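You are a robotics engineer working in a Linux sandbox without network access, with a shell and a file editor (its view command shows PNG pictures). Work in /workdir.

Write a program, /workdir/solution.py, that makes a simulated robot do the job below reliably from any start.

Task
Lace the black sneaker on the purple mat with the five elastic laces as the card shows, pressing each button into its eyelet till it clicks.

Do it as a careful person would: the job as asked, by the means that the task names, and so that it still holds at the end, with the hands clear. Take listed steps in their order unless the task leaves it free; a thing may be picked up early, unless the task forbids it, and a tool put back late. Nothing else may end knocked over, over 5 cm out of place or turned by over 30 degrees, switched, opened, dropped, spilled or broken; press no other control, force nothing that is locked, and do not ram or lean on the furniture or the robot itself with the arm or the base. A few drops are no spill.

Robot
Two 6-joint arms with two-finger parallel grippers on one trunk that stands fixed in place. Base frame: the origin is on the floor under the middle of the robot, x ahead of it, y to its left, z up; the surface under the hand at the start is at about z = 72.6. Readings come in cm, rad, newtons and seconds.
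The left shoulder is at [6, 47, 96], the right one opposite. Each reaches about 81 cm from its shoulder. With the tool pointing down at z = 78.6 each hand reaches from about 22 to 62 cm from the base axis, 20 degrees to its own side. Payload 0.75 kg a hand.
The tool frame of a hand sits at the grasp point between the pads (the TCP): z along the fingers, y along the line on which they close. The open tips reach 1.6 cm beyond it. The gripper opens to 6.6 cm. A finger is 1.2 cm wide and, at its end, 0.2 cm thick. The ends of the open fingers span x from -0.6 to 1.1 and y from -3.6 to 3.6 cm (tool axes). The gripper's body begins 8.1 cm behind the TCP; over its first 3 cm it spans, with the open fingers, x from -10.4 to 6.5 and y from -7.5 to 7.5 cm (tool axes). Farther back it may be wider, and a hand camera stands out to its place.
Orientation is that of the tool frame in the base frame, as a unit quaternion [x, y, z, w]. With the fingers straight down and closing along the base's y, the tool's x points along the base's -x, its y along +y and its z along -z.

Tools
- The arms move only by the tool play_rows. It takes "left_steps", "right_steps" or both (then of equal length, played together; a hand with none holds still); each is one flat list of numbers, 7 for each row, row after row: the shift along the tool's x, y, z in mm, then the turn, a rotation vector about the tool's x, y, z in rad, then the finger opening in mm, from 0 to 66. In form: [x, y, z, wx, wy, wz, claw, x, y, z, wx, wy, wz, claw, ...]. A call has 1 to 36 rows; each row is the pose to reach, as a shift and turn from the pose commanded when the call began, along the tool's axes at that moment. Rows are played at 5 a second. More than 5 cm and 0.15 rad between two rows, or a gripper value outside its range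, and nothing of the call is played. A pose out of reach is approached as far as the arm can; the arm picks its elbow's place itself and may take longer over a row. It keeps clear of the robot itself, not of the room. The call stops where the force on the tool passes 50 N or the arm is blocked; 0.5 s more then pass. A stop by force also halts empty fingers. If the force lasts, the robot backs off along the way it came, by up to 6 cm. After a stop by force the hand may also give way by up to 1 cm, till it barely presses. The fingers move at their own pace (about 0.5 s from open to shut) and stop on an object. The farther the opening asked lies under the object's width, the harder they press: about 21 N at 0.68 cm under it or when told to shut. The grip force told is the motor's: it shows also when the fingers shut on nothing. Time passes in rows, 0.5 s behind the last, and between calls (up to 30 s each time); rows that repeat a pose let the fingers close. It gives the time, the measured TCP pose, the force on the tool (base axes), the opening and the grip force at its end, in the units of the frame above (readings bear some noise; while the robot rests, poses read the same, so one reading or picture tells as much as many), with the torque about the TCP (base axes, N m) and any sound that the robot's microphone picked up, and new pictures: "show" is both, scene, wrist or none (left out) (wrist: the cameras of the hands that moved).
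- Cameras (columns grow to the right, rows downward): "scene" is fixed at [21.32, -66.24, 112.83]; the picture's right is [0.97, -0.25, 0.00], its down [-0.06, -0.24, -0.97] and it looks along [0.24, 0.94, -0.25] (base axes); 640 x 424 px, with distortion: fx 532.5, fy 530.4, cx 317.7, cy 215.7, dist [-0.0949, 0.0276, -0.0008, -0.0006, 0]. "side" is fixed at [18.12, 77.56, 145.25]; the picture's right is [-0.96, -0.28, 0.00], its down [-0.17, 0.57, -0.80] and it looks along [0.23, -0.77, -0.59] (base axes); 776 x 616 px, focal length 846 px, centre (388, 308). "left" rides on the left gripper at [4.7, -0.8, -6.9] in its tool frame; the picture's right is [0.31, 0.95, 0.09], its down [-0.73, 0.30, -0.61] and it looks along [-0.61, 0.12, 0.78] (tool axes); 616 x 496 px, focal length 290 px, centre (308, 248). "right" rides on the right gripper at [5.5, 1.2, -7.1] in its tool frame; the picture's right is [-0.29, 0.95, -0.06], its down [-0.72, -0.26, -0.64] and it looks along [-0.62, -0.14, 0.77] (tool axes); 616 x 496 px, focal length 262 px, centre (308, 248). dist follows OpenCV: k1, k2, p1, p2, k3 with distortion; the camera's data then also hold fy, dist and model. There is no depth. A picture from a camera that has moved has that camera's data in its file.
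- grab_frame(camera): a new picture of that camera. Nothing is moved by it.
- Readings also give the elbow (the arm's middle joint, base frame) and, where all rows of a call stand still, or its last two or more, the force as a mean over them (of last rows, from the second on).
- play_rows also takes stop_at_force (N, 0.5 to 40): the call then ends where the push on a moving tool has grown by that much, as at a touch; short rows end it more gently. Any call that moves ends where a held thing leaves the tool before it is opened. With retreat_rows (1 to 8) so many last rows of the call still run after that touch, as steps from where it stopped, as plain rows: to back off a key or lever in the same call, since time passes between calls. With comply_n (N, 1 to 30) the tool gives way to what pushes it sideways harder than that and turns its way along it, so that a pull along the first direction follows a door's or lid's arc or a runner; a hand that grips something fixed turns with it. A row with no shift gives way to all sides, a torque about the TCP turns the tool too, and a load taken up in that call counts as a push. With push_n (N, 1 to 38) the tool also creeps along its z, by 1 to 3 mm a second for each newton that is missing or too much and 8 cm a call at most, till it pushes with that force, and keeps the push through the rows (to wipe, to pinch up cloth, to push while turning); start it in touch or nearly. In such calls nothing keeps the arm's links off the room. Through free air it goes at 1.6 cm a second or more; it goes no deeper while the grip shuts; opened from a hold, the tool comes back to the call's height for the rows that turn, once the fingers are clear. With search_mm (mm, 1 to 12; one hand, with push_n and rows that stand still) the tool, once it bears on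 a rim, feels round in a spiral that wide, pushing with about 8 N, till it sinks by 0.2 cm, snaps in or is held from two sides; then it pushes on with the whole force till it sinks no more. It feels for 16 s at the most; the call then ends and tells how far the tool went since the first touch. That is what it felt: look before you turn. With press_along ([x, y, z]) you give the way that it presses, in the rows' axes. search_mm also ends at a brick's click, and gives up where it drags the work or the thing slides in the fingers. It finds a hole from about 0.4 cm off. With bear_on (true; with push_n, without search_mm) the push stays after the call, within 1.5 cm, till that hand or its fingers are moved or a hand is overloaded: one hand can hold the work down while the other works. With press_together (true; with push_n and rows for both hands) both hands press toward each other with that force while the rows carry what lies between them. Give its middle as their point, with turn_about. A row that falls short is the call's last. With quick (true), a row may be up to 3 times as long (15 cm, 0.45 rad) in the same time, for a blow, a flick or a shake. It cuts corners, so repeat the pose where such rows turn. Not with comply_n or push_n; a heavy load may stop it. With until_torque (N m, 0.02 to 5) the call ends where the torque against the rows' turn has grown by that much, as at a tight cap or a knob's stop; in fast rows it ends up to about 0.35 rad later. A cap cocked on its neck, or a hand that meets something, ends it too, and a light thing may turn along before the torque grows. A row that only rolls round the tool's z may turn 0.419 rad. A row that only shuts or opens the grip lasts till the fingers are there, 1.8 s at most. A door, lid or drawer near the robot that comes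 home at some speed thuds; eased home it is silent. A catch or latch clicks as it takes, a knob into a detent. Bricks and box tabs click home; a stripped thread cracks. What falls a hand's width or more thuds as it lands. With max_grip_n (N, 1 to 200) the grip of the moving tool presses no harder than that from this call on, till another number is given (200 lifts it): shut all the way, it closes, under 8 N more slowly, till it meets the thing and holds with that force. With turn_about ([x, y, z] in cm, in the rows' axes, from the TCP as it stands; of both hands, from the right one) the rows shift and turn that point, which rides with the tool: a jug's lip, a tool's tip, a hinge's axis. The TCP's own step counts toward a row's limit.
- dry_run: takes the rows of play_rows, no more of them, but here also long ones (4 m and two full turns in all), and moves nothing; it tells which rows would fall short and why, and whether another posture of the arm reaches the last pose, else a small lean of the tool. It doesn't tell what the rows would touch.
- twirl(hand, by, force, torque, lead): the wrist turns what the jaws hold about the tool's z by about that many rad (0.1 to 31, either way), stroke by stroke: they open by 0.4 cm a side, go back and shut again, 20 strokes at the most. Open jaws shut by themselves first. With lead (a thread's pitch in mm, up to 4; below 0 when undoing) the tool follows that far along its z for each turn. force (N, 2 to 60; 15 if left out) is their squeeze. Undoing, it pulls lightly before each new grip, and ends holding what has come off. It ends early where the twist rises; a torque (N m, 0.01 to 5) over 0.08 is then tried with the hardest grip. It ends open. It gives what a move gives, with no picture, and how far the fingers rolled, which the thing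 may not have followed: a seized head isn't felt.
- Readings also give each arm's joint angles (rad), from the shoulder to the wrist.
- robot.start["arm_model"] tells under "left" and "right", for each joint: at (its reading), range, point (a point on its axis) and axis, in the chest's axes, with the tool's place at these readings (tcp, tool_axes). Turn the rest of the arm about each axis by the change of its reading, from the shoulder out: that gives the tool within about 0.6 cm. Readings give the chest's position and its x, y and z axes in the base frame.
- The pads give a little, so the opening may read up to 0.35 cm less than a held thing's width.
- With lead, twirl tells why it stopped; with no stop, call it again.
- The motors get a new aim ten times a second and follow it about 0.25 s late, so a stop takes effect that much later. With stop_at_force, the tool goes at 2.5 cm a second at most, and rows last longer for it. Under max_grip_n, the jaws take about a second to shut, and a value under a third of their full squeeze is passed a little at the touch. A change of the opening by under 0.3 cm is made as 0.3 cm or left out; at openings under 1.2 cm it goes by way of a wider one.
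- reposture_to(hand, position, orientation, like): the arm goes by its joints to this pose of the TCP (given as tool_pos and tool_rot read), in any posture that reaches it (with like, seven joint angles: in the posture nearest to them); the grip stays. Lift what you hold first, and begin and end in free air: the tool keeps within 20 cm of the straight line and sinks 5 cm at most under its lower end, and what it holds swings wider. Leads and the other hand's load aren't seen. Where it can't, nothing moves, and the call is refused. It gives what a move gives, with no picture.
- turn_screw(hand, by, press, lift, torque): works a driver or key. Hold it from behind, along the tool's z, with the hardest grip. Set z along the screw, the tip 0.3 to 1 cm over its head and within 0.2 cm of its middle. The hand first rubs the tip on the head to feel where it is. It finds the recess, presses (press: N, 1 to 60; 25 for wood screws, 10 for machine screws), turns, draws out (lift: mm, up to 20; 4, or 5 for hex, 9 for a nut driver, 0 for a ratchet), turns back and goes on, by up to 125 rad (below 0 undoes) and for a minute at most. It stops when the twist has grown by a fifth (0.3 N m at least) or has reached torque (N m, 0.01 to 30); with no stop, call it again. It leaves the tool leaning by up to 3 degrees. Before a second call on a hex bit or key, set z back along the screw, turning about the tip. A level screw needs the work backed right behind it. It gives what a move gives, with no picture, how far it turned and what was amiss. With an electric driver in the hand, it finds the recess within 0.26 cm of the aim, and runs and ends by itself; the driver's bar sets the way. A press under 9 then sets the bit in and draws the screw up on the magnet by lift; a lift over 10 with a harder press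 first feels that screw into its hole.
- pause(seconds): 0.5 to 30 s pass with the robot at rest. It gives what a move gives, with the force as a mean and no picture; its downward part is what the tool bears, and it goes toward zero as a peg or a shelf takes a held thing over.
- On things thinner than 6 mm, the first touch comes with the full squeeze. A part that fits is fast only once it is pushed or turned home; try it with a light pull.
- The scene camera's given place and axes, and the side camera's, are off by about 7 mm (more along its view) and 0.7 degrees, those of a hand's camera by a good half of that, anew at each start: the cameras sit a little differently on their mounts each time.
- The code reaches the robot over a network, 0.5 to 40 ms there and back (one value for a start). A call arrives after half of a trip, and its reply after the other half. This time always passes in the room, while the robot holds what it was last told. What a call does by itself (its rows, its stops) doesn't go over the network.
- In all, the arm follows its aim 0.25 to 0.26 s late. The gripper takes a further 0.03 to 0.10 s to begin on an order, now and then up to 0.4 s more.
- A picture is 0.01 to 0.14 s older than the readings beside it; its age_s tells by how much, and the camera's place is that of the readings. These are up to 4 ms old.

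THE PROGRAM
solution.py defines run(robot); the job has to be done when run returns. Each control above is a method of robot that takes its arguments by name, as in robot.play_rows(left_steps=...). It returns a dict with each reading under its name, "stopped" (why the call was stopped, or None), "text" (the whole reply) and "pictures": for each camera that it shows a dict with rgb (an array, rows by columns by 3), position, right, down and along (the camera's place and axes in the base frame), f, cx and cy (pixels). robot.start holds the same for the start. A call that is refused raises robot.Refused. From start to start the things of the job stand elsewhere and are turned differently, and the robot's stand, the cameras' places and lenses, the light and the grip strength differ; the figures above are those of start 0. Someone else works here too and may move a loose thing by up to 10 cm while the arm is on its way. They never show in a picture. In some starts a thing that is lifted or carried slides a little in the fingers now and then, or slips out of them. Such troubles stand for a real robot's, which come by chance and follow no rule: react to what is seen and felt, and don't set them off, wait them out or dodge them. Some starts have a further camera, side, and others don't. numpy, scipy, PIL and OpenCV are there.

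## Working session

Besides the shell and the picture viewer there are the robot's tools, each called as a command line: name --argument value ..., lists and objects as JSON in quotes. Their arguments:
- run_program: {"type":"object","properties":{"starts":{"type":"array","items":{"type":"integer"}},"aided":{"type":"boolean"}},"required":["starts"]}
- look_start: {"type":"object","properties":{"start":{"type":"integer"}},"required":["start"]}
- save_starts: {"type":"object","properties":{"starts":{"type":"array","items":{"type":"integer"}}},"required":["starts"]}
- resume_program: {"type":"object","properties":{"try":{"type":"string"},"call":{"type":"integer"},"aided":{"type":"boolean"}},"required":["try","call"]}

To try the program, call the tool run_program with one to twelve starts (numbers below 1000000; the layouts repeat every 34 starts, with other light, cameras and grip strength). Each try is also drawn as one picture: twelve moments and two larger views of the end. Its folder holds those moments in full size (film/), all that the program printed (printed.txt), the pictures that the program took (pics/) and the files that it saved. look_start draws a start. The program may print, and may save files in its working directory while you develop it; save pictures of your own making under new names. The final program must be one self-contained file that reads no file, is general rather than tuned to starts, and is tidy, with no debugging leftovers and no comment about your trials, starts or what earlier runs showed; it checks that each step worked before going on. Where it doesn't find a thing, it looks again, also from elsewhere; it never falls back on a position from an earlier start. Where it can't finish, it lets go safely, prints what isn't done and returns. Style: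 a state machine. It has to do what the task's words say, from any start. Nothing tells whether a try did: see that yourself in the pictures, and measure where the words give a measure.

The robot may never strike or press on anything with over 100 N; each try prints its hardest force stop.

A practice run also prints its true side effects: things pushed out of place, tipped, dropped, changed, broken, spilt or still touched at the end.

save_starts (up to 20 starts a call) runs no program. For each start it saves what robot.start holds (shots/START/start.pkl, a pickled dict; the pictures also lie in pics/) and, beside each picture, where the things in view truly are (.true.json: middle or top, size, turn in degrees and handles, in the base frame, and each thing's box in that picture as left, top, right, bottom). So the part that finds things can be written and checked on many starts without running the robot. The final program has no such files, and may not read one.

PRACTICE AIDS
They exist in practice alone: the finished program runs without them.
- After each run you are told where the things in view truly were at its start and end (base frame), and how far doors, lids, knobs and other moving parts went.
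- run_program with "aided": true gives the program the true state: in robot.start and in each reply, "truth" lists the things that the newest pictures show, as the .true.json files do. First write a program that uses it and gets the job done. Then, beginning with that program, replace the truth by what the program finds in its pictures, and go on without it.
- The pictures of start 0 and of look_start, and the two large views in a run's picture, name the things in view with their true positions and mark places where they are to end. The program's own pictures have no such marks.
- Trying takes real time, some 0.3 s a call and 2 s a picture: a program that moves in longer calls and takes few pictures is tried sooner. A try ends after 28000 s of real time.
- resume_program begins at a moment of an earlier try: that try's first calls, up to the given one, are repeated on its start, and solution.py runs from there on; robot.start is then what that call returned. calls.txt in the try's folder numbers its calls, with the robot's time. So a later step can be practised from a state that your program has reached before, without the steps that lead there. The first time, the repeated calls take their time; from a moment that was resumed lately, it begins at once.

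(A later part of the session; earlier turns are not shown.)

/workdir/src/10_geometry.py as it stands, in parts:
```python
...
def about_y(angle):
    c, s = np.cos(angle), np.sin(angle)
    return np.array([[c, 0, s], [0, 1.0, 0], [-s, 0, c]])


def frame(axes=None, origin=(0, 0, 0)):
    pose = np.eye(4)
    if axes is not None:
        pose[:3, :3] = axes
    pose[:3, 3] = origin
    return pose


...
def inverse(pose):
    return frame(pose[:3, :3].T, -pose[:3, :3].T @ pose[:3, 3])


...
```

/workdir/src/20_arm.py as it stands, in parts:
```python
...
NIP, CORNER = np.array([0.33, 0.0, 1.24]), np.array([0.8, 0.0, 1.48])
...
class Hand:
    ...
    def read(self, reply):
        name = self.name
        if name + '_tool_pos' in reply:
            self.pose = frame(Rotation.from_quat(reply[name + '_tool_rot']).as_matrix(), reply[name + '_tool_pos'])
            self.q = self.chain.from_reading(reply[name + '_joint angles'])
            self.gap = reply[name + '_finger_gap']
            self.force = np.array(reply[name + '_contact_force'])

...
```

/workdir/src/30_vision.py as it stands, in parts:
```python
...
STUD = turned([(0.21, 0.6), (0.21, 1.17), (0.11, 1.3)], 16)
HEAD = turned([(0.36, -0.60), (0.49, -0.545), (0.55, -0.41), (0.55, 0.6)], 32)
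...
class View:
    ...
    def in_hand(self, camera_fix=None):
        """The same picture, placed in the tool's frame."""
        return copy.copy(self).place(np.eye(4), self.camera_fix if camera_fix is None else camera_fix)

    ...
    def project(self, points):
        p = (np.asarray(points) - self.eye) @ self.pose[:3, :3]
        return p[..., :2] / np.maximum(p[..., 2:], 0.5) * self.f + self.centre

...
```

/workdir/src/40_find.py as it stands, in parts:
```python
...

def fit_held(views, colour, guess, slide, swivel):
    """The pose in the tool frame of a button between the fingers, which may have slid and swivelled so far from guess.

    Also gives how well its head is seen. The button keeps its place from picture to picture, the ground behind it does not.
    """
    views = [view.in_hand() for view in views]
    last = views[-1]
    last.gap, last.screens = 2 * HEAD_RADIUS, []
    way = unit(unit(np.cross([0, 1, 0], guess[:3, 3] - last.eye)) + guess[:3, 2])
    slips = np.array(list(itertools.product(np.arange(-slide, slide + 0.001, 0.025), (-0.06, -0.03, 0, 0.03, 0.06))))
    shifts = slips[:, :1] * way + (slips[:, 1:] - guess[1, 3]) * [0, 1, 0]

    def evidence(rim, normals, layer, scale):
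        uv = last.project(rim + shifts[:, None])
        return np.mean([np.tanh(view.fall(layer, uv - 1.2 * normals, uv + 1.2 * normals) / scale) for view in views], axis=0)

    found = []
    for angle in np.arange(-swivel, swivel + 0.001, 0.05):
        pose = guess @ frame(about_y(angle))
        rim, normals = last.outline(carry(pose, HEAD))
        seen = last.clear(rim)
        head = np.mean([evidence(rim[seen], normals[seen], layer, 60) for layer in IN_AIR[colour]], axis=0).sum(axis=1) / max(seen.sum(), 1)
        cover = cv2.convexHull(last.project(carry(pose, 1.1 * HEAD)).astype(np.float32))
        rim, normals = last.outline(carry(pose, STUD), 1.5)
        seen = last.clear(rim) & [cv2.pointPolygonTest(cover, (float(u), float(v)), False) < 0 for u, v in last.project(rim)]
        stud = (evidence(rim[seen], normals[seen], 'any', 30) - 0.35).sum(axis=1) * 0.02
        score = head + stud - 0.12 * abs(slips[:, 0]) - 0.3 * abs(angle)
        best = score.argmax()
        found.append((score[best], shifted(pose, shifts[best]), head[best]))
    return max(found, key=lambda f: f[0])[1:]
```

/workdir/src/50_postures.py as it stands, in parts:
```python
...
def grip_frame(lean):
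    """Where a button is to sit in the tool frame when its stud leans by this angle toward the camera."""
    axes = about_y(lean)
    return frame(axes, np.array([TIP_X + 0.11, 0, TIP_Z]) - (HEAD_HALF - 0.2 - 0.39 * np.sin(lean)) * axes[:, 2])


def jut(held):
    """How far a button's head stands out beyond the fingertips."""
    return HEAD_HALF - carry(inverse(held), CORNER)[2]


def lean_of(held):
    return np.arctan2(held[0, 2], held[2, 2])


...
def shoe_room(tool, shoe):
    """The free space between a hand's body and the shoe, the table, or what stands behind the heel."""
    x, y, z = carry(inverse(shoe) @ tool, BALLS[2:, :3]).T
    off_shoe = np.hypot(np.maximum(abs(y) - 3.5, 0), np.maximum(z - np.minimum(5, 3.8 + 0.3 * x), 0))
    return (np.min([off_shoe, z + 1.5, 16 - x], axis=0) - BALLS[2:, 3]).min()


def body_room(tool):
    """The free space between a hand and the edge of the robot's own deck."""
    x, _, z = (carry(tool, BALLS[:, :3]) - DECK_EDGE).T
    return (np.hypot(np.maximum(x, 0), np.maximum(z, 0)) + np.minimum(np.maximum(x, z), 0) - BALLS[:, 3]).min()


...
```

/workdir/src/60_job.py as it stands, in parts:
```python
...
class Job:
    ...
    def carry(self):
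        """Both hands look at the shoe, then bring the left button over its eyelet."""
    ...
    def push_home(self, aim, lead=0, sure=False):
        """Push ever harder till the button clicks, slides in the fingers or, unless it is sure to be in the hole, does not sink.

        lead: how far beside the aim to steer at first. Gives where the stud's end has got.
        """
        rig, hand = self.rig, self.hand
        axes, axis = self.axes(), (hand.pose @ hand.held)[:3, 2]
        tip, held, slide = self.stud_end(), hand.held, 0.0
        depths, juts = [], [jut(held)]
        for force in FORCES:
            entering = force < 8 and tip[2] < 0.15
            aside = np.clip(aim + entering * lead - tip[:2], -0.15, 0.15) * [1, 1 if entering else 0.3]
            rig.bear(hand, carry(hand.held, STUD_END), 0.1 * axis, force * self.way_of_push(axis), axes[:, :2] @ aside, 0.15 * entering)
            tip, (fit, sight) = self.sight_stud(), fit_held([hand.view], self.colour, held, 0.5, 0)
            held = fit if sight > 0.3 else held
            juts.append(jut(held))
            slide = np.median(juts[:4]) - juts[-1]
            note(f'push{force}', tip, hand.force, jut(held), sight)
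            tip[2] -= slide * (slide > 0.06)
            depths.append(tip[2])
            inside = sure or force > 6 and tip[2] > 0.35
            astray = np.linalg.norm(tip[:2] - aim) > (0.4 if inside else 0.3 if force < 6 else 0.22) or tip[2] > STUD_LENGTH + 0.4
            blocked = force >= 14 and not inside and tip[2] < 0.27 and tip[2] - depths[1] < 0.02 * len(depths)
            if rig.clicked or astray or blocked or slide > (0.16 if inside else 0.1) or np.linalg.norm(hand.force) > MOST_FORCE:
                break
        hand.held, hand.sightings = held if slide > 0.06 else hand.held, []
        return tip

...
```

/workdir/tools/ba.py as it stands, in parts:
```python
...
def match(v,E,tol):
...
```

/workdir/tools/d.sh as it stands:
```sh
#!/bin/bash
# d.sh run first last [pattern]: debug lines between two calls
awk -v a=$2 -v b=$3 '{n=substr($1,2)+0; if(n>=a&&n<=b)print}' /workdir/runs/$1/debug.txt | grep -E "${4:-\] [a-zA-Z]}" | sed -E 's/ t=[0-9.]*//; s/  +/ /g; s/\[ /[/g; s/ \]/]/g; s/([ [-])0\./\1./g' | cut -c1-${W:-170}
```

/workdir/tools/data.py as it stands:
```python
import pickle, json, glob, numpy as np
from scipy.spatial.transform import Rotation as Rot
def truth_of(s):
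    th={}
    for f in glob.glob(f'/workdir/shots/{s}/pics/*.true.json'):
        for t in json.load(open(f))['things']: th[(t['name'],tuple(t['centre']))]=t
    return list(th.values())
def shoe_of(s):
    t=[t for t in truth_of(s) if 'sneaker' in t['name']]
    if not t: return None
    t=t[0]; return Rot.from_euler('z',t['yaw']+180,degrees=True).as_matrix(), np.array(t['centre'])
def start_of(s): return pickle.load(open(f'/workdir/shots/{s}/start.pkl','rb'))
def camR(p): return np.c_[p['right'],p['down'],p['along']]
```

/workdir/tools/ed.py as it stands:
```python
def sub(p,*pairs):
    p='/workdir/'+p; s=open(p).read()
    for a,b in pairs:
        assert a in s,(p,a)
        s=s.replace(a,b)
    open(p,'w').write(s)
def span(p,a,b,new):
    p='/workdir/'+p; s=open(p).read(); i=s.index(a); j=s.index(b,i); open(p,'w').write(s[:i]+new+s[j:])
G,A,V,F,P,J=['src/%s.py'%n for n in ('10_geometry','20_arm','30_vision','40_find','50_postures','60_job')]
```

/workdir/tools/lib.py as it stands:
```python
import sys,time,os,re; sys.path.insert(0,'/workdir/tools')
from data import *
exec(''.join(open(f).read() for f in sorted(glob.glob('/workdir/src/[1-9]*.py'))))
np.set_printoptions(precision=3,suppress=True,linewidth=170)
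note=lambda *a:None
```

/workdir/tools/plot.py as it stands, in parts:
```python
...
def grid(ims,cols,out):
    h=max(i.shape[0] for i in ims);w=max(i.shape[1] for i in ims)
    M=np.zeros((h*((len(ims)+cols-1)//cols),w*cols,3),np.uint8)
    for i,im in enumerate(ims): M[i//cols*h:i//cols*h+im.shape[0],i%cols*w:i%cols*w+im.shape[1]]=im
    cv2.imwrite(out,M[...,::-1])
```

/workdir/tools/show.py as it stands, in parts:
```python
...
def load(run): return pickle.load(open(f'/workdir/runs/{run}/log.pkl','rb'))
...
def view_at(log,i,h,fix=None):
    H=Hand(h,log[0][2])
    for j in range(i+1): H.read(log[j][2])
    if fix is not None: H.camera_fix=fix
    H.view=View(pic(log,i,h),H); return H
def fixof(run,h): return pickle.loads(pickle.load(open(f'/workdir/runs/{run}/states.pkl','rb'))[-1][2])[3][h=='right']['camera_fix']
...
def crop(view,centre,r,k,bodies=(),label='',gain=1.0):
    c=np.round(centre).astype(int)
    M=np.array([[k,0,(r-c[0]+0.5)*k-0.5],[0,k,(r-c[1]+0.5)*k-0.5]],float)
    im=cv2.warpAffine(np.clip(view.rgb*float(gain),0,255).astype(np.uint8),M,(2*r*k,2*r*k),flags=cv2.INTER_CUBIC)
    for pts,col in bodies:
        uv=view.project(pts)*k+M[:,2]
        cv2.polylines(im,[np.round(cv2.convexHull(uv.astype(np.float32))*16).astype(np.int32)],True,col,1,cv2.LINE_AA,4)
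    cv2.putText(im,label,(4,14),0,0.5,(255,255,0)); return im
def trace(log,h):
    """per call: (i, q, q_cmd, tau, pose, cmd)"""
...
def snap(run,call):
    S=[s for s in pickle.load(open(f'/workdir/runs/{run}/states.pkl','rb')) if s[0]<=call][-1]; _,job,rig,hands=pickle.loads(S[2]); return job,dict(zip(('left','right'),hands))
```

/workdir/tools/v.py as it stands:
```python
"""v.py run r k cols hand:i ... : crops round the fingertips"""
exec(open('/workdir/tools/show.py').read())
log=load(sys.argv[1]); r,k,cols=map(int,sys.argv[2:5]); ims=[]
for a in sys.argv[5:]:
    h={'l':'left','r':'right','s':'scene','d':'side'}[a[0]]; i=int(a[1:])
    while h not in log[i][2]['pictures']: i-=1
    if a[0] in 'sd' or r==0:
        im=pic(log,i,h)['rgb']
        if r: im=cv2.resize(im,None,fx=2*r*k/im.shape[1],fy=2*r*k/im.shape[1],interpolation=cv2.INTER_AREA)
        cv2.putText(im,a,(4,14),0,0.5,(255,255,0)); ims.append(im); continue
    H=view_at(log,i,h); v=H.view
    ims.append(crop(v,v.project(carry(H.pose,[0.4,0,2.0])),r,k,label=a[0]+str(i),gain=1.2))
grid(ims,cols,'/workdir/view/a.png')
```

```bash
cd /workdir && cat > /tmp/t.py <<'E'
exec(open('/workdir/tools/show.py').read())
def land(run,h,calls,colour,guess):
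    fix=fixof(run,h); log=load(run); V=[view_at(log,i,h,fix).view for i in calls]; out=[]; ims=[]
    for a in range(-40,61,10):
        p,s=fit_held(V,colour,frame(about_y(np.radians(a)),guess),0.5,0); out.append('%d:%.2f(%.2f,%.2f)'%(a,s,p[0,3],p[2,3]))
        if a in(-10,20): v=V[-1].in_hand(); ims.append(crop(v,v.project(np.array([0.5,0,1.5])),36,4,[(carry(p,HEAD),(0,255,0)),(carry(p,STUD),(0,255,255))],gain=1.3))
    print(*out); return ims+[crop(v.in_hand(),v.in_hand().project(np.array([0.5,0,1.5])),36,4,gain=1.3) for v in (view_at(log,calls[0]-11,h,fix).view,V[0])] if h in log[calls[0]-11][2]['pictures'] else ims*2
ims=land('031_start75','left',(257,258,259),'orange',[.48,0,1.3])
ims+=land('031_start75','left',(38,39,40),'blue',[.46,0,1.18])
grid(ims,4,'/workdir/view/a.png')
E
python3 /tmp/t.py; tools/d.sh 031_start75 0 40 'camera|STATE|grasped|held' | cut -c1-100; tools/d.sh 031_start75 238 247 'block' | cut -c1-130
```

```text
-40:0.33(0.54,1.67) -30:0.33(0.59,1.71) -20:0.23(0.46,1.25) -10:0.23(0.48,1.30) 0:0.33(0.50,1.34) 10:0.38(0.51,1.34) 20:0.39(0.50,1.32) 30:0.47(0.50,1.32) 40:0.44(0.50,1.32) 50:0.38(0.56,1.36) 60:0.37(0.61,1.38)
-40:0.33(0.53,1.57) -30:0.32(0.42,1.03) -20:0.33(0.43,1.09) -10:0.32(0.45,1.16) 0:0.39(0.48,1.22) 10:0.51(0.49,1.22) 20:0.51(0.49,1.22) 30:0.50(0.48,1.20) 40:0.42(0.48,1.20) 50:0.34(0.56,1.25) 60:0.30(0.61,1.27)
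[0] STATE calibrate
[1] camera left [-.44 .37 .35] 1.0
[1] camera right [-.6 -.1 .61] 1.0
[1] STATE survey
[4] STATE choose
[4] STATE locate_block
[5] STATE pick
[11] grasped left .97 [.38 -. 1.21] [. 21.31 .]
[11] held left .97 [.21 .03 1.] 21.31 [.65 .03 2.13] .391
[12] STATE offer
[14] STATE catch
[20] grasped right .97 [.48 . 1.23] [. 28.2 .]
[20] held right .97 [.48 -.03 1.23] 28.196 [1.06 -.03 2.31] .514
[22] STATE carry
[23] held left .97 [.21 .03 1.] 21.31 [.65 .03 2.13] .518
[23] held right .97 [.5 -.03 1.25] 28.196 [1.07 -.03 2.32] .641
[23] STATE regrip
[27] STATE offer
[28] STATE catch
[35] grasped left .95 [.46 . 1.18] [. 21.8 .]
[35] held left .95 [.48 .06 1.2] 21.795 [.93 .06 2.33] .499
[37] STATE carry
[38] held left .95 [.51 .06 1.23] 21.795 [.97 .06 2.37] .565
[38] held right .97 [.5 -.03 1.25] 28.196 [1.07 -.03 2.32] .601
[39] held left .95 [.48 .03 1.2] 24.66 [.99 .03 2.31] .545
[39] held right .97 [.48 -.03 1.23] 31.06 [1.11 -.03 2.28] .589
[40] held left .95 [.48 . 1.2] 24.66 [.99 . 2.31] .533
[40] held right .97 [.46 -.03 1.21] 31.06 [1.09 -.03 2.26] .585
[40] STATE press
[239] find block [.38 .47 .35] [2.52 -.63 3.35] [.89 .89 1. .92 .69 .69 .91 .96 1. 1.]
[240] block [-. -.23 -.05] [.89 .9 1. 1. .5 .29 .96 . 1. .]
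[241] block [-.05 -.11 .05] [.9 .91 1. .83 .38 . .93 . .75 .]
[242] block [.01 -.07 .01] [.9 .89 .92 1. .52 . .82 . .75 .]
[243] block [.04 -.01 .03] [.92 .89 .75 . .48 . .71 . .33 .]
[244] block [.13 .03 -.05] [.92 .83 .83 . .52 . .71 . . .]
[245] block [. .01 -.] [.92 .53 .5 . .45 . .71 . . .]
```

View /workdir/view/a.png

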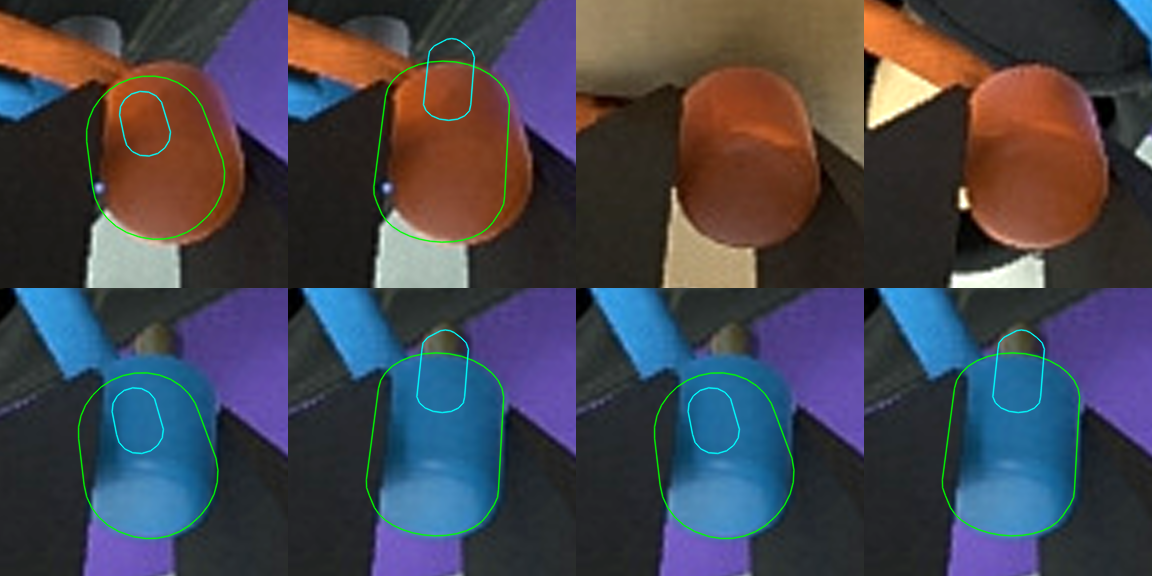

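```bash
cd /workdir && cat > /tmp/e.py <<'E'
exec(open('/workdir/tools/ed.py').read())
sub(F,("""    slips = np.array(list(itertools.product(np.arange(-slide, slide + 0.001, 0.025), (-0.06, -0.03, 0, 0.03, 0.06))))
""","""    slips = np.array(list(itertools.product(np.arange(-0.5, 0.501, 0.025), np.arange(-0.175, 0.18, 0.035))))
"""),("def fit_held(views, colour, guess, slide, swivel):","def fit_held(views, colour, guess, swivel):"),
("which may have slid and swivelled so far from guess.","which may have slid, and swivelled so far, from guess."),
("- 0.12 * abs(slips[:, 0]) - 0.3 * abs(angle)","- 0.12 * abs(slips[:, 0]) - 2 * slips[:, 1] ** 2 - 0.3 * min(abs(angle), 0.3)"))
sub(J,("self.colour, held, 0.5, 0)","self.colour, held, 0)"))
E
python3 /tmp/e.py; cat > tools/t_hold2.py <<'E'
exec(open('/workdir/tools/show.py').read())
from multiprocessing import Pool
def one(d):
    run=d.split('/')[-1]; log=load(run); S=pickle.load(open(d+'/states.pkl','rb')); out=[]
    for s,e in zip(S,S[1:]):
        if s[1]=='carry' and e[1]=='press':
            _,job,_,hands=pickle.loads(s[2]); end=pickle.loads(e[2])[3]
            for k,h in enumerate(('left','right')):
                V=[view_at(log,i,h,hands[k]['camera_fix']).view for i in range(e[0]-2,e[0]+1)]
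                p,sight=fit_held(V,job['colour'],hands[k]['held'],0.6); o=end[k]['held']
                out.append((run,e[0],h,job['colour'],np.degrees(lean_of(hands[k]['held'])),np.degrees(lean_of(o)),np.degrees(lean_of(p)),p[1,3],jut(p)-jut(o),sight))
    return out
with Pool(2) as P: R=sum(P.map(one,sorted(sum([glob.glob(f'/workdir/runs/{a}*') for a in sys.argv[1:]],[]))),[])
A=np.array([r[4:] for r in R]); print(len(R),'y',np.unique(A[:,3].round(3),return_counts=True),'dlean',np.unique((A[:,2]-A[:,0]).round(),return_counts=True))
for r in R:
    if abs(r[6]-r[5])>4 or abs(r[7])>0.12 or abs(r[8])>0.08 or r[9]<0.36: print(*r[:4],np.round(r[4:],2))
E
time python3 tools/t_hold2.py 029 031
```

```text
228 y (array([-0.07 , -0.035,  0.   ,  0.035,  0.07 ,  0.105,  0.175]), array([  6,  40, 111,  63,   6,   1,   1])) dlean (array([-6., -3.,  0.,  3.,  6.,  9.]), array([  1,   1,  85, 103,  35,   3]))
029_start89 26 right blue [21.13 29.72 23.99  0.    0.02  0.54]
029_start89 110 left blue [29.01 29.01 34.74  0.   -0.01  0.54]
029_start92 231 left orange [21.25 26.98 21.25  0.    0.05  0.56]
031_start75 259 left orange [21.52 24.39 15.79  0.18  0.03  0.5 ]
031_start97 78 right blue [21.32 27.05 21.32  0.    0.03  0.52]
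real	0m36.051s
user	1m6.677s
sys	0m0.873s
```

```bash
cd /workdir && tools/d.sh 031_start100 144 196 'pick|block' | cut -c1-120 | grep -v "STATE"; cat > /tmp/t.py <<'E'
exec(open('/workdir/tools/show.py').read())
run='031_start100'; log=load(run)
TL={t[0]:t for t in trace(log,'left')}
for i in list(range(147,154))+list(range(190,196)):
    t=TL[i]; print(i,t[1].round(2),(t[2]-t[1]).round(3),log[i][2]['left_contact_force'],round(body_room(t[4]),1),round(shoe_room(t[4],snap(run,i)[1]['left']['shoe']),1))
E
python3 /tmp/t.py; python3 tools/v.py 031_start100 110 1 5 l149 l150 l151 l152 l153 l191 l192 l193 l194 l195
```

```text
[147] find block [.47 -.01 .28] [3.86 -.27 -7.29] [.77 .82 .83 .83 .48 .54 .86 .95 1. 1.]
[148] block [-.04 -.29 -.1] [.91 .9 .58 .67 .52 . .96 . 1. .]
[149] block [-.03 -.14 .02] [.88 .93 .75 .58 .42 . .92 . 1. .]
[149] pick 1.3 [-.67 .03 -1.31]
[150] block [.01 -.09 .01] [.9 .91 .67 . .38 . .85 . .25 .]
[150] pick .4 [-.17 .14 -.45]
[151] block [.3 -.23 -.05] [.88 .9 .58 . .41 . .78 . . .]
[151] pick 0 [.13 .19 -.02]
[152] block [.51 -.22 .05] [.9 .77 .83 . .47 . .78 . . .]
[152] pick 0 [.42 .2 -.25]
[153] block [.6 -.25 .03] [.9 .6 .75 . .39 . .59 . . .]
[153] pick 0 [.5 .23 -.26]
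[160] block .706 ['orange', 'blue', 'white', 'orange', 'blue'] [42.9 12.76 74.91] [.82 1. .67 1. .53 .79 .93 .93 1. 1.]
[161] find block [1.08 -.83 .58] [3.44 -.37 -5.91] [.91 .89 1. .83 .42 .48 .9 .92 1. 1.]
[162] block [-.06 -.3 -.04] [.89 .91 1. .92 . .18 . . . .]
[163] block [-.01 -.1 -.01] [.88 .92 .92 .92 . . . . . .]
[163] pick 1.3 [-.48 .29 -1.22]
[164] block [-.03 -.1 .06] [.88 .92 1. .79 .43 . 1. . . .]
[164] pick .4 [-.21 .02 -.4]
[165] block [.08 -.02 -.01] [.88 .92 .83 .77 .47 . .77 . . .]
[165] pick 0 [-.02 -.06 -.16]
[166] block [.23 -.05 .] [.9 .92 .83 .85 .43 . .82 . . .]
[166] pick 0 [.07 -. -.19]
[167] block [.42 -.15 -.02] [.9 .85 1. .69 .42 . .89 . . .]
[167] pick 0 [.26 .03 -.31]
[174] block .701 ['orange', 'blue', 'white', 'orange', 'blue'] [43.39 12.6 74.89] [.82 .8 .83 1. .53 .64 .8 .86 1. 1.]
[175] find block [1.05 -.8 .6] [3.81 -.4 -5.67] [.91 .87 .92 1. .38 .43 .9 .91 1. 1.]
[176] block [-. -.32 .03] [.89 .91 .78 .92 . .29 . . . .]
[177] block [-.03 -.14 -.02] [.83 .92 1. .92 .4 . 1. . . .]
[177] pick 1.3 [-.54 .08 -1.2]
[178] block [-. -.06 -.] [.86 .89 .83 1. .4 . 1. . . .]
[178] pick .4 [-.03 .22 -.32]
[179] block [.26 -.17 -.04] [.9 .92 .75 1. .42 . 1. . . .]
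[179] pick 0 [.09 .14 -.13]
[180] block [.43 -.14 .03] [.92 .92 1. .92 .42 . .89 . . .]
[180] pick 0 [.26 .13 -.22]
[181] block [.56 -.08 -.06] [.9 .7 1. .69 .4 . .89 . . .]
[181] pick 0 [.43 .15 -.35]
[188] block .694 ['orange', 'blue', 'white', 'orange', 'blue'] [44.58 12.17 74.87] [.81 .93 1. 1. .6 .71 .87 .85 1. 1.]
[189] find block [1.07 -.77 .6] [3.44 -.27 -5.08] [.91 .89 .92 .92 .48 .37 .86 .89 1. 1.]
[190] block [-.04 -.3 -.02] [.91 .91 1. .85 . .42 . . . .]
[191] block [-.03 -.1 .03] [.9 .92 .75 .77 .36 . 1. . . .]
[191] pick 1.3 [-.59 .04 -1.31]
[192] block [-.01 -.08 .01] [.92 .92 .92 .64 .33 . 1. . . .]
[192] pick .4 [-.1 .14 -.3]
[193] block [.11 -.06 -.06] [.9 .92 .92 .79 .42 . 1. . . .]
[193] pick 0 [-.03 .17 -.15]
[194] block [.19 -.09 -.05] [.9 .62 .92 .31 .33 . .89 . . .]
[194] pick 0 [.09 .16 -.24]
[195] block [.2 -.21 .01] [.9 .47 .67 .38 .2 . .75 . . .]
[195] pick 0 [.18 .24 -.18]
147 [-0.96  0.36  1.9   0.44  0.69 -1.04] [-0.003  0.008 -0.014 -0.004 -0.     0.002] [-5.5, 8.6, 2.3] 9.7 8.9
148 [-0.94  0.43  1.97  0.56  0.57 -1.17] [ 0.     0.012  0.005  0.003 -0.006 -0.004] [1.7, -3.4, 4.6] 7.7 4.5
149 [-0.94  0.48  1.97  0.59  0.52 -1.2 ] [-0.001  0.013  0.001 -0.006 -0.001  0.004] [0.6, -1.6, 4.5] 7.2 2.7
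150 [-0.94  0.5   1.97  0.61  0.5  -1.22] [-0.005  0.014 -0.006  0.001 -0.003 -0.006] [-1.7, 3.1, 3.3] 6.9 1.7
151 [-0.94  0.52  1.96  0.63  0.5  -1.24] [-0.005  0.01  -0.006 -0.    -0.004 -0.009] [-6.0, 8.4, 4.3] 7.0 1.2
152 [-0.94  0.53  1.95  0.65  0.51 -1.26] [-0.006  0.011 -0.007 -0.001  0.004 -0.005] [-6.4, 9.8, 4.1] 7.1 1.2
153 [-0.94  0.54  1.93  0.67  0.5  -1.28] [ 0.002  0.011 -0.005 -0.007 -0.006 -0.006] [-5.7, 7.3, 7.0] 7.5 1.2
190 [-0.93  0.54  1.78  0.55  0.71 -1.34] [-0.001  0.007 -0.001  0.001 -0.003 -0.006] [-8.0, 7.9, 3.7] 10.2 4.2
191 [-0.93  0.57  1.78  0.56  0.68 -1.36] [-0.005  0.008  0.013 -0.    -0.008 -0.002] [1.5, -4.2, 4.2] 9.7 2.7
192 [-0.93  0.6   1.78  0.57  0.66 -1.38] [-0.004  0.006  0.007  0.002 -0.007 -0.006] [-1.3, 1.1, 3.4] 9.5 1.6
193 [-0.93  0.6   1.78  0.58  0.65 -1.39] [-0.006  0.009  0.001 -0.    -0.006 -0.008] [-4.1, 5.0, 4.3] 9.6 1.4
194 [-0.94  0.61  1.78  0.6   0.66 -1.41] [-0.005  0.013 -0.003 -0.003 -0.001 -0.005] [-6.4, 10.0, 5.2] 9.5 1.3
195 [-0.94  0.61  1.78  0.61  0.65 -1.42] [ 0.005  0.013 -0.003 -0.008 -0.009  0.001] [-6.3, 7.6, 7.7] 9.6 1.3
```

View /workdir/view/a.png

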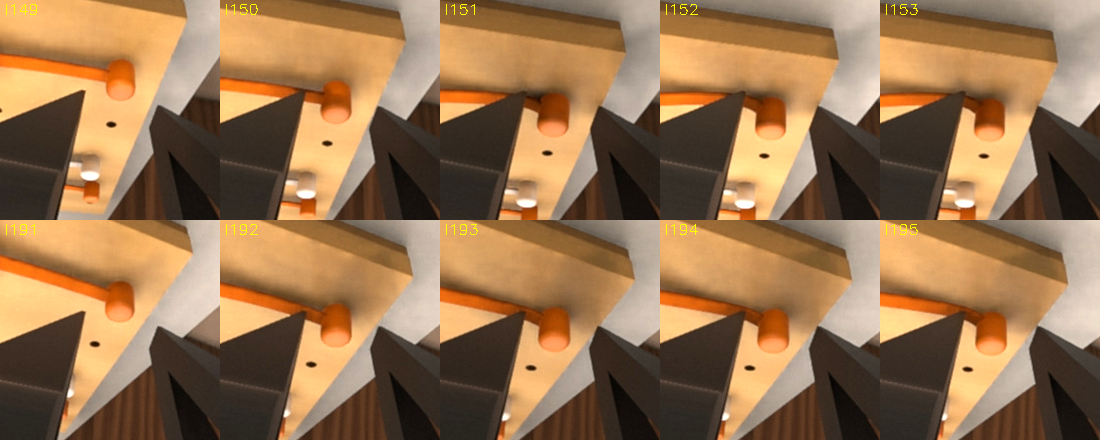

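```bash
cd /workdir && cat > tools/t_drag.py <<'E'
exec(open('/workdir/tools/lib.py').read())
J=[]
for d in sorted(sum([glob.glob(f'/workdir/runs/{a}*') for a in sys.argv[1:]],[])):
    out=[]; drag=0; n=0; e=None; want=False
    for l in open(d+'/debug.txt'):
        m=re.match(r'\[(\d+) t=\S+\]\s+(\S+)(.*)',l)
        if not m: continue
        w=m[3].split(); V=lambda k=0: np.array([float(x) for x in re.findall(r'\[([-\d. e]*)\]',m[3])[k].split()])
        if m[2]=='block' and '   block' in l: b=V()
        if m[2]=='STATE' and w[0]=='pick': drag=np.zeros(3); n=0
        if m[2]=='pick':
            e=V()
            if float(w[0])<0.3: drag+=b; n+=1
        if m[2]=='STATE' and w[0]=='carry' and e is not None: want=True
        if m[2]=='held' and w[0]=='left' and want:
            h=frame(about_y(np.radians(float(m[3].split(']')[1].split()[0]))),V()); J.append((jut(h),carry(inverse(h),CORNER)[0],e[2],np.linalg.norm(drag[:2])))
            out.append('%d:d%.0f z%.0f j%.0f'%(n,100*np.linalg.norm(drag[:2]),100*e[2],100*jut(h))); want=False; e=None
    print(d.split('start')[-1],' | '.join(out))
J=np.array(J); print(J.mean(axis=0),J.std(axis=0),jut(grip_frame(.38)),carry(inverse(grip_frame(.38)),CORNER)[0])
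E
python3 tools/t_drag.py 029 031
```

```text
103 1:d2 z-9 j33 | 1:d1 z1 j28
107 3:d3 z1 j27 | 1:d1 z3 j28 | 1:d0 z-0 j21 | 1:d1 z7 j36 | 1:d2 z-7 j23
114 2:d2 z0 j31 | 1:d2 z-6 j33 | 1:d1 z-1 j23 | 2:d2 z10 j16 | 1:d1 z-8 j37
85 3:d61 z-20 j42 | 1:d5 z-1 j30 | 2:d7 z0 j25 | 1:d6 z-5 j31 | 2:d5 z9 j16
86 1:d4 z-2 j25 | 2:d4 z3 j17 | 3:d10 z8 j29 | 1:d0 z-4 j38 | 1:d1 z11 j10
87 1:d2 z-11 j28 | 1:d3 z-4 j35 | 1:d5 z7 j20 | 3:d2 z-5 j48 | 1:d2 z5 j19
88 1:d2 z-2 j29 | 1:d5 z0 j26 | 1:d2 z-6 j33 | 2:d4 z-6 j33 | 1:d1 z-4 j28
89 2:d3 z9 j14 | 2:d3 z-1 j34 | 1:d1 z-2 j31 | 1:d1 z-3 j30 | 1:d2 z5 j15
90 1:d0 z-1 j22 | 2:d5 z3 j19 | 1:d1 z1 j31 | 1:d2 z-5 j43 | 1:d6 z1 j29
91 1:d6 z2 j22 | 1:d8 z9 j28 | 2:d8 z-4 j27 | 1:d8 z-2 j22 | 1:d4 z-6 j36
92 1:d3 z8 j21 | 2:d2 z-9 j38 | 2:d4 z4 j15 | 1:d1 z5 j22 | 1:d1 z-0 j24
93 1:d7 z-6 j36 | 1:d2 z2 j22 | 1:d3 z2 j32 | 2:d1 z-3 j26 | 1:d2 z-8 j25
100 2:d2 z-1 j26 | 1:d8 z4 j26 | 3:d62 z-18 j17 | 1:d3 z0 j34 | 3:d3 z1 j20
70 3:d4 z-4 j27 | 1:d3 z-0 j25 | 1:d6 z3 j25 | 1:d4 z3 j15 | 1:d3 z1 j27
72 1:d4 z-3 j27 | 1:d2 z-3 j32 | 2:d9 z1 j33 | 2:d4 z-5 j33 | 1:d4 z-1 j20
75 1:d5 z3 j-6 | 1:d6 z-0 j37 | 3:d17 z-4 j32 | 1:d3 z-0 j21 | 1:d4 z4 j19
77 1:d4 z-1 j24 | 1:d6 z3 j17 | 1:d9 z-2 j25 | 1:d2 z3 j22 | 2:d3 z-7 j35
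79 2:d2 z-8 j26 | 1:d0 z-2 j27 | 2:d6 z-6 j31 | 2:d1 z-9 j33 | 2:d4 z2 j24
94 1:d2 z-1 j21 | 1:d1 z0 j33 | 1:d1 z-5 j46 | 1:d3 z10 j15 | 1:d0 z3 j25
95 1:d2 z-4 j28 | 1:d7 z-2 j28 | 1:d2 z-3 j32 | 1:d2 z-7 j42 | 1:d2 z-1 j24
96 1:d6 z-5 j31
97 1:d4 z-7 j35 | 3:d4 z-3 j30 | 1:d5 z-6 j25 | 1:d4 z6 j25 | 3:d4 z-14 j52
98 1:d4 z8 j19 | 1:d4 z-5 j31 | 1:d4 z-13 j35 | 1:d2 z-3 j21 | 2:d4 z4 j16
99 1:d3 z-7 j44 | 2:d3 z11 j18 | 1:d2 z1 j28 | 1:d1 z4 j42 | 1:d2 z0 j13
[ 0.272  0.263 -0.011  0.045] [0.085 0.085 0.057 0.08 ] 0.2426558539824929 0.2553827747835404
```

```bash
cd /workdir && ls . src tools old | head -120 && wc -l src/* && cat tools/mk.sh tools/ed.py tools/x0.py
```

```text
.:
old
pics
runs
shots
solution.py
src
start0
tools
view

old:
50_exp.py
v016
v017
v023
v029

src:
10_geometry.py
20_arm.py
30_vision.py
40_find.py
50_postures.py
60_job.py

tools:
ba.py
base.py
d.sh
data.py
dbg.py
det0.py
drift.py
e1.py
e2.py
e3.py
e4.py
e5.py
e6.py
e7.py
e8.py
e9.py
ed.py
fing.py
hs.py
kin.py
lag.py
lib.py
mk.sh
mock.py
mont.py
overview.py
plot.py
pr.py
reach.py
resume.py
rings.py
show.py
st.py
t1.py
t2.py
t3.py
t4.py
t5.py
t6.py
t7.py
t8.py
t_cal.py
t_click.py
t_col.py
t_drag.py
t_find.py
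t_hang.py
t_held.py
t_hold2.py
t_lean.py
t_path.py
t_pick.py
t_plan.py
t_room.py
t_shoe.py
tr.py
tt.py
v.py
x0.py
x1.py
x2.py
x3.py
x4.py
   93 src/10_geometry.py
  317 src/20_arm.py
  236 src/30_vision.py
  274 src/40_find.py
  141 src/50_postures.py
  670 src/60_job.py
 1731 total
#!/bin/bash
# build an experiment: sources + debugging aids + the experiment file
cd /workdir; cat src/[1-9]*.py tools/dbg.py $1 > solution.py; python3 -c "import ast;ast.parse(open('solution.py').read())"
def sub(p,*pairs):
    p='/workdir/'+p; s=open(p).read()
    for a,b in pairs:
        assert a in s,(p,a)
        s=s.replace(a,b)
    open(p,'w').write(s)
def span(p,a,b,new):
    p='/workdir/'+p; s=open(p).read(); i=s.index(a); j=s.index(b,i); open(p,'w').write(s[:i]+new+s[j:])
G,A,V,F,P,J=['src/%s.py'%n for n in ('10_geometry','20_arm','30_vision','40_find','50_postures','60_job')]
MOST_SETBACKS = 6
```

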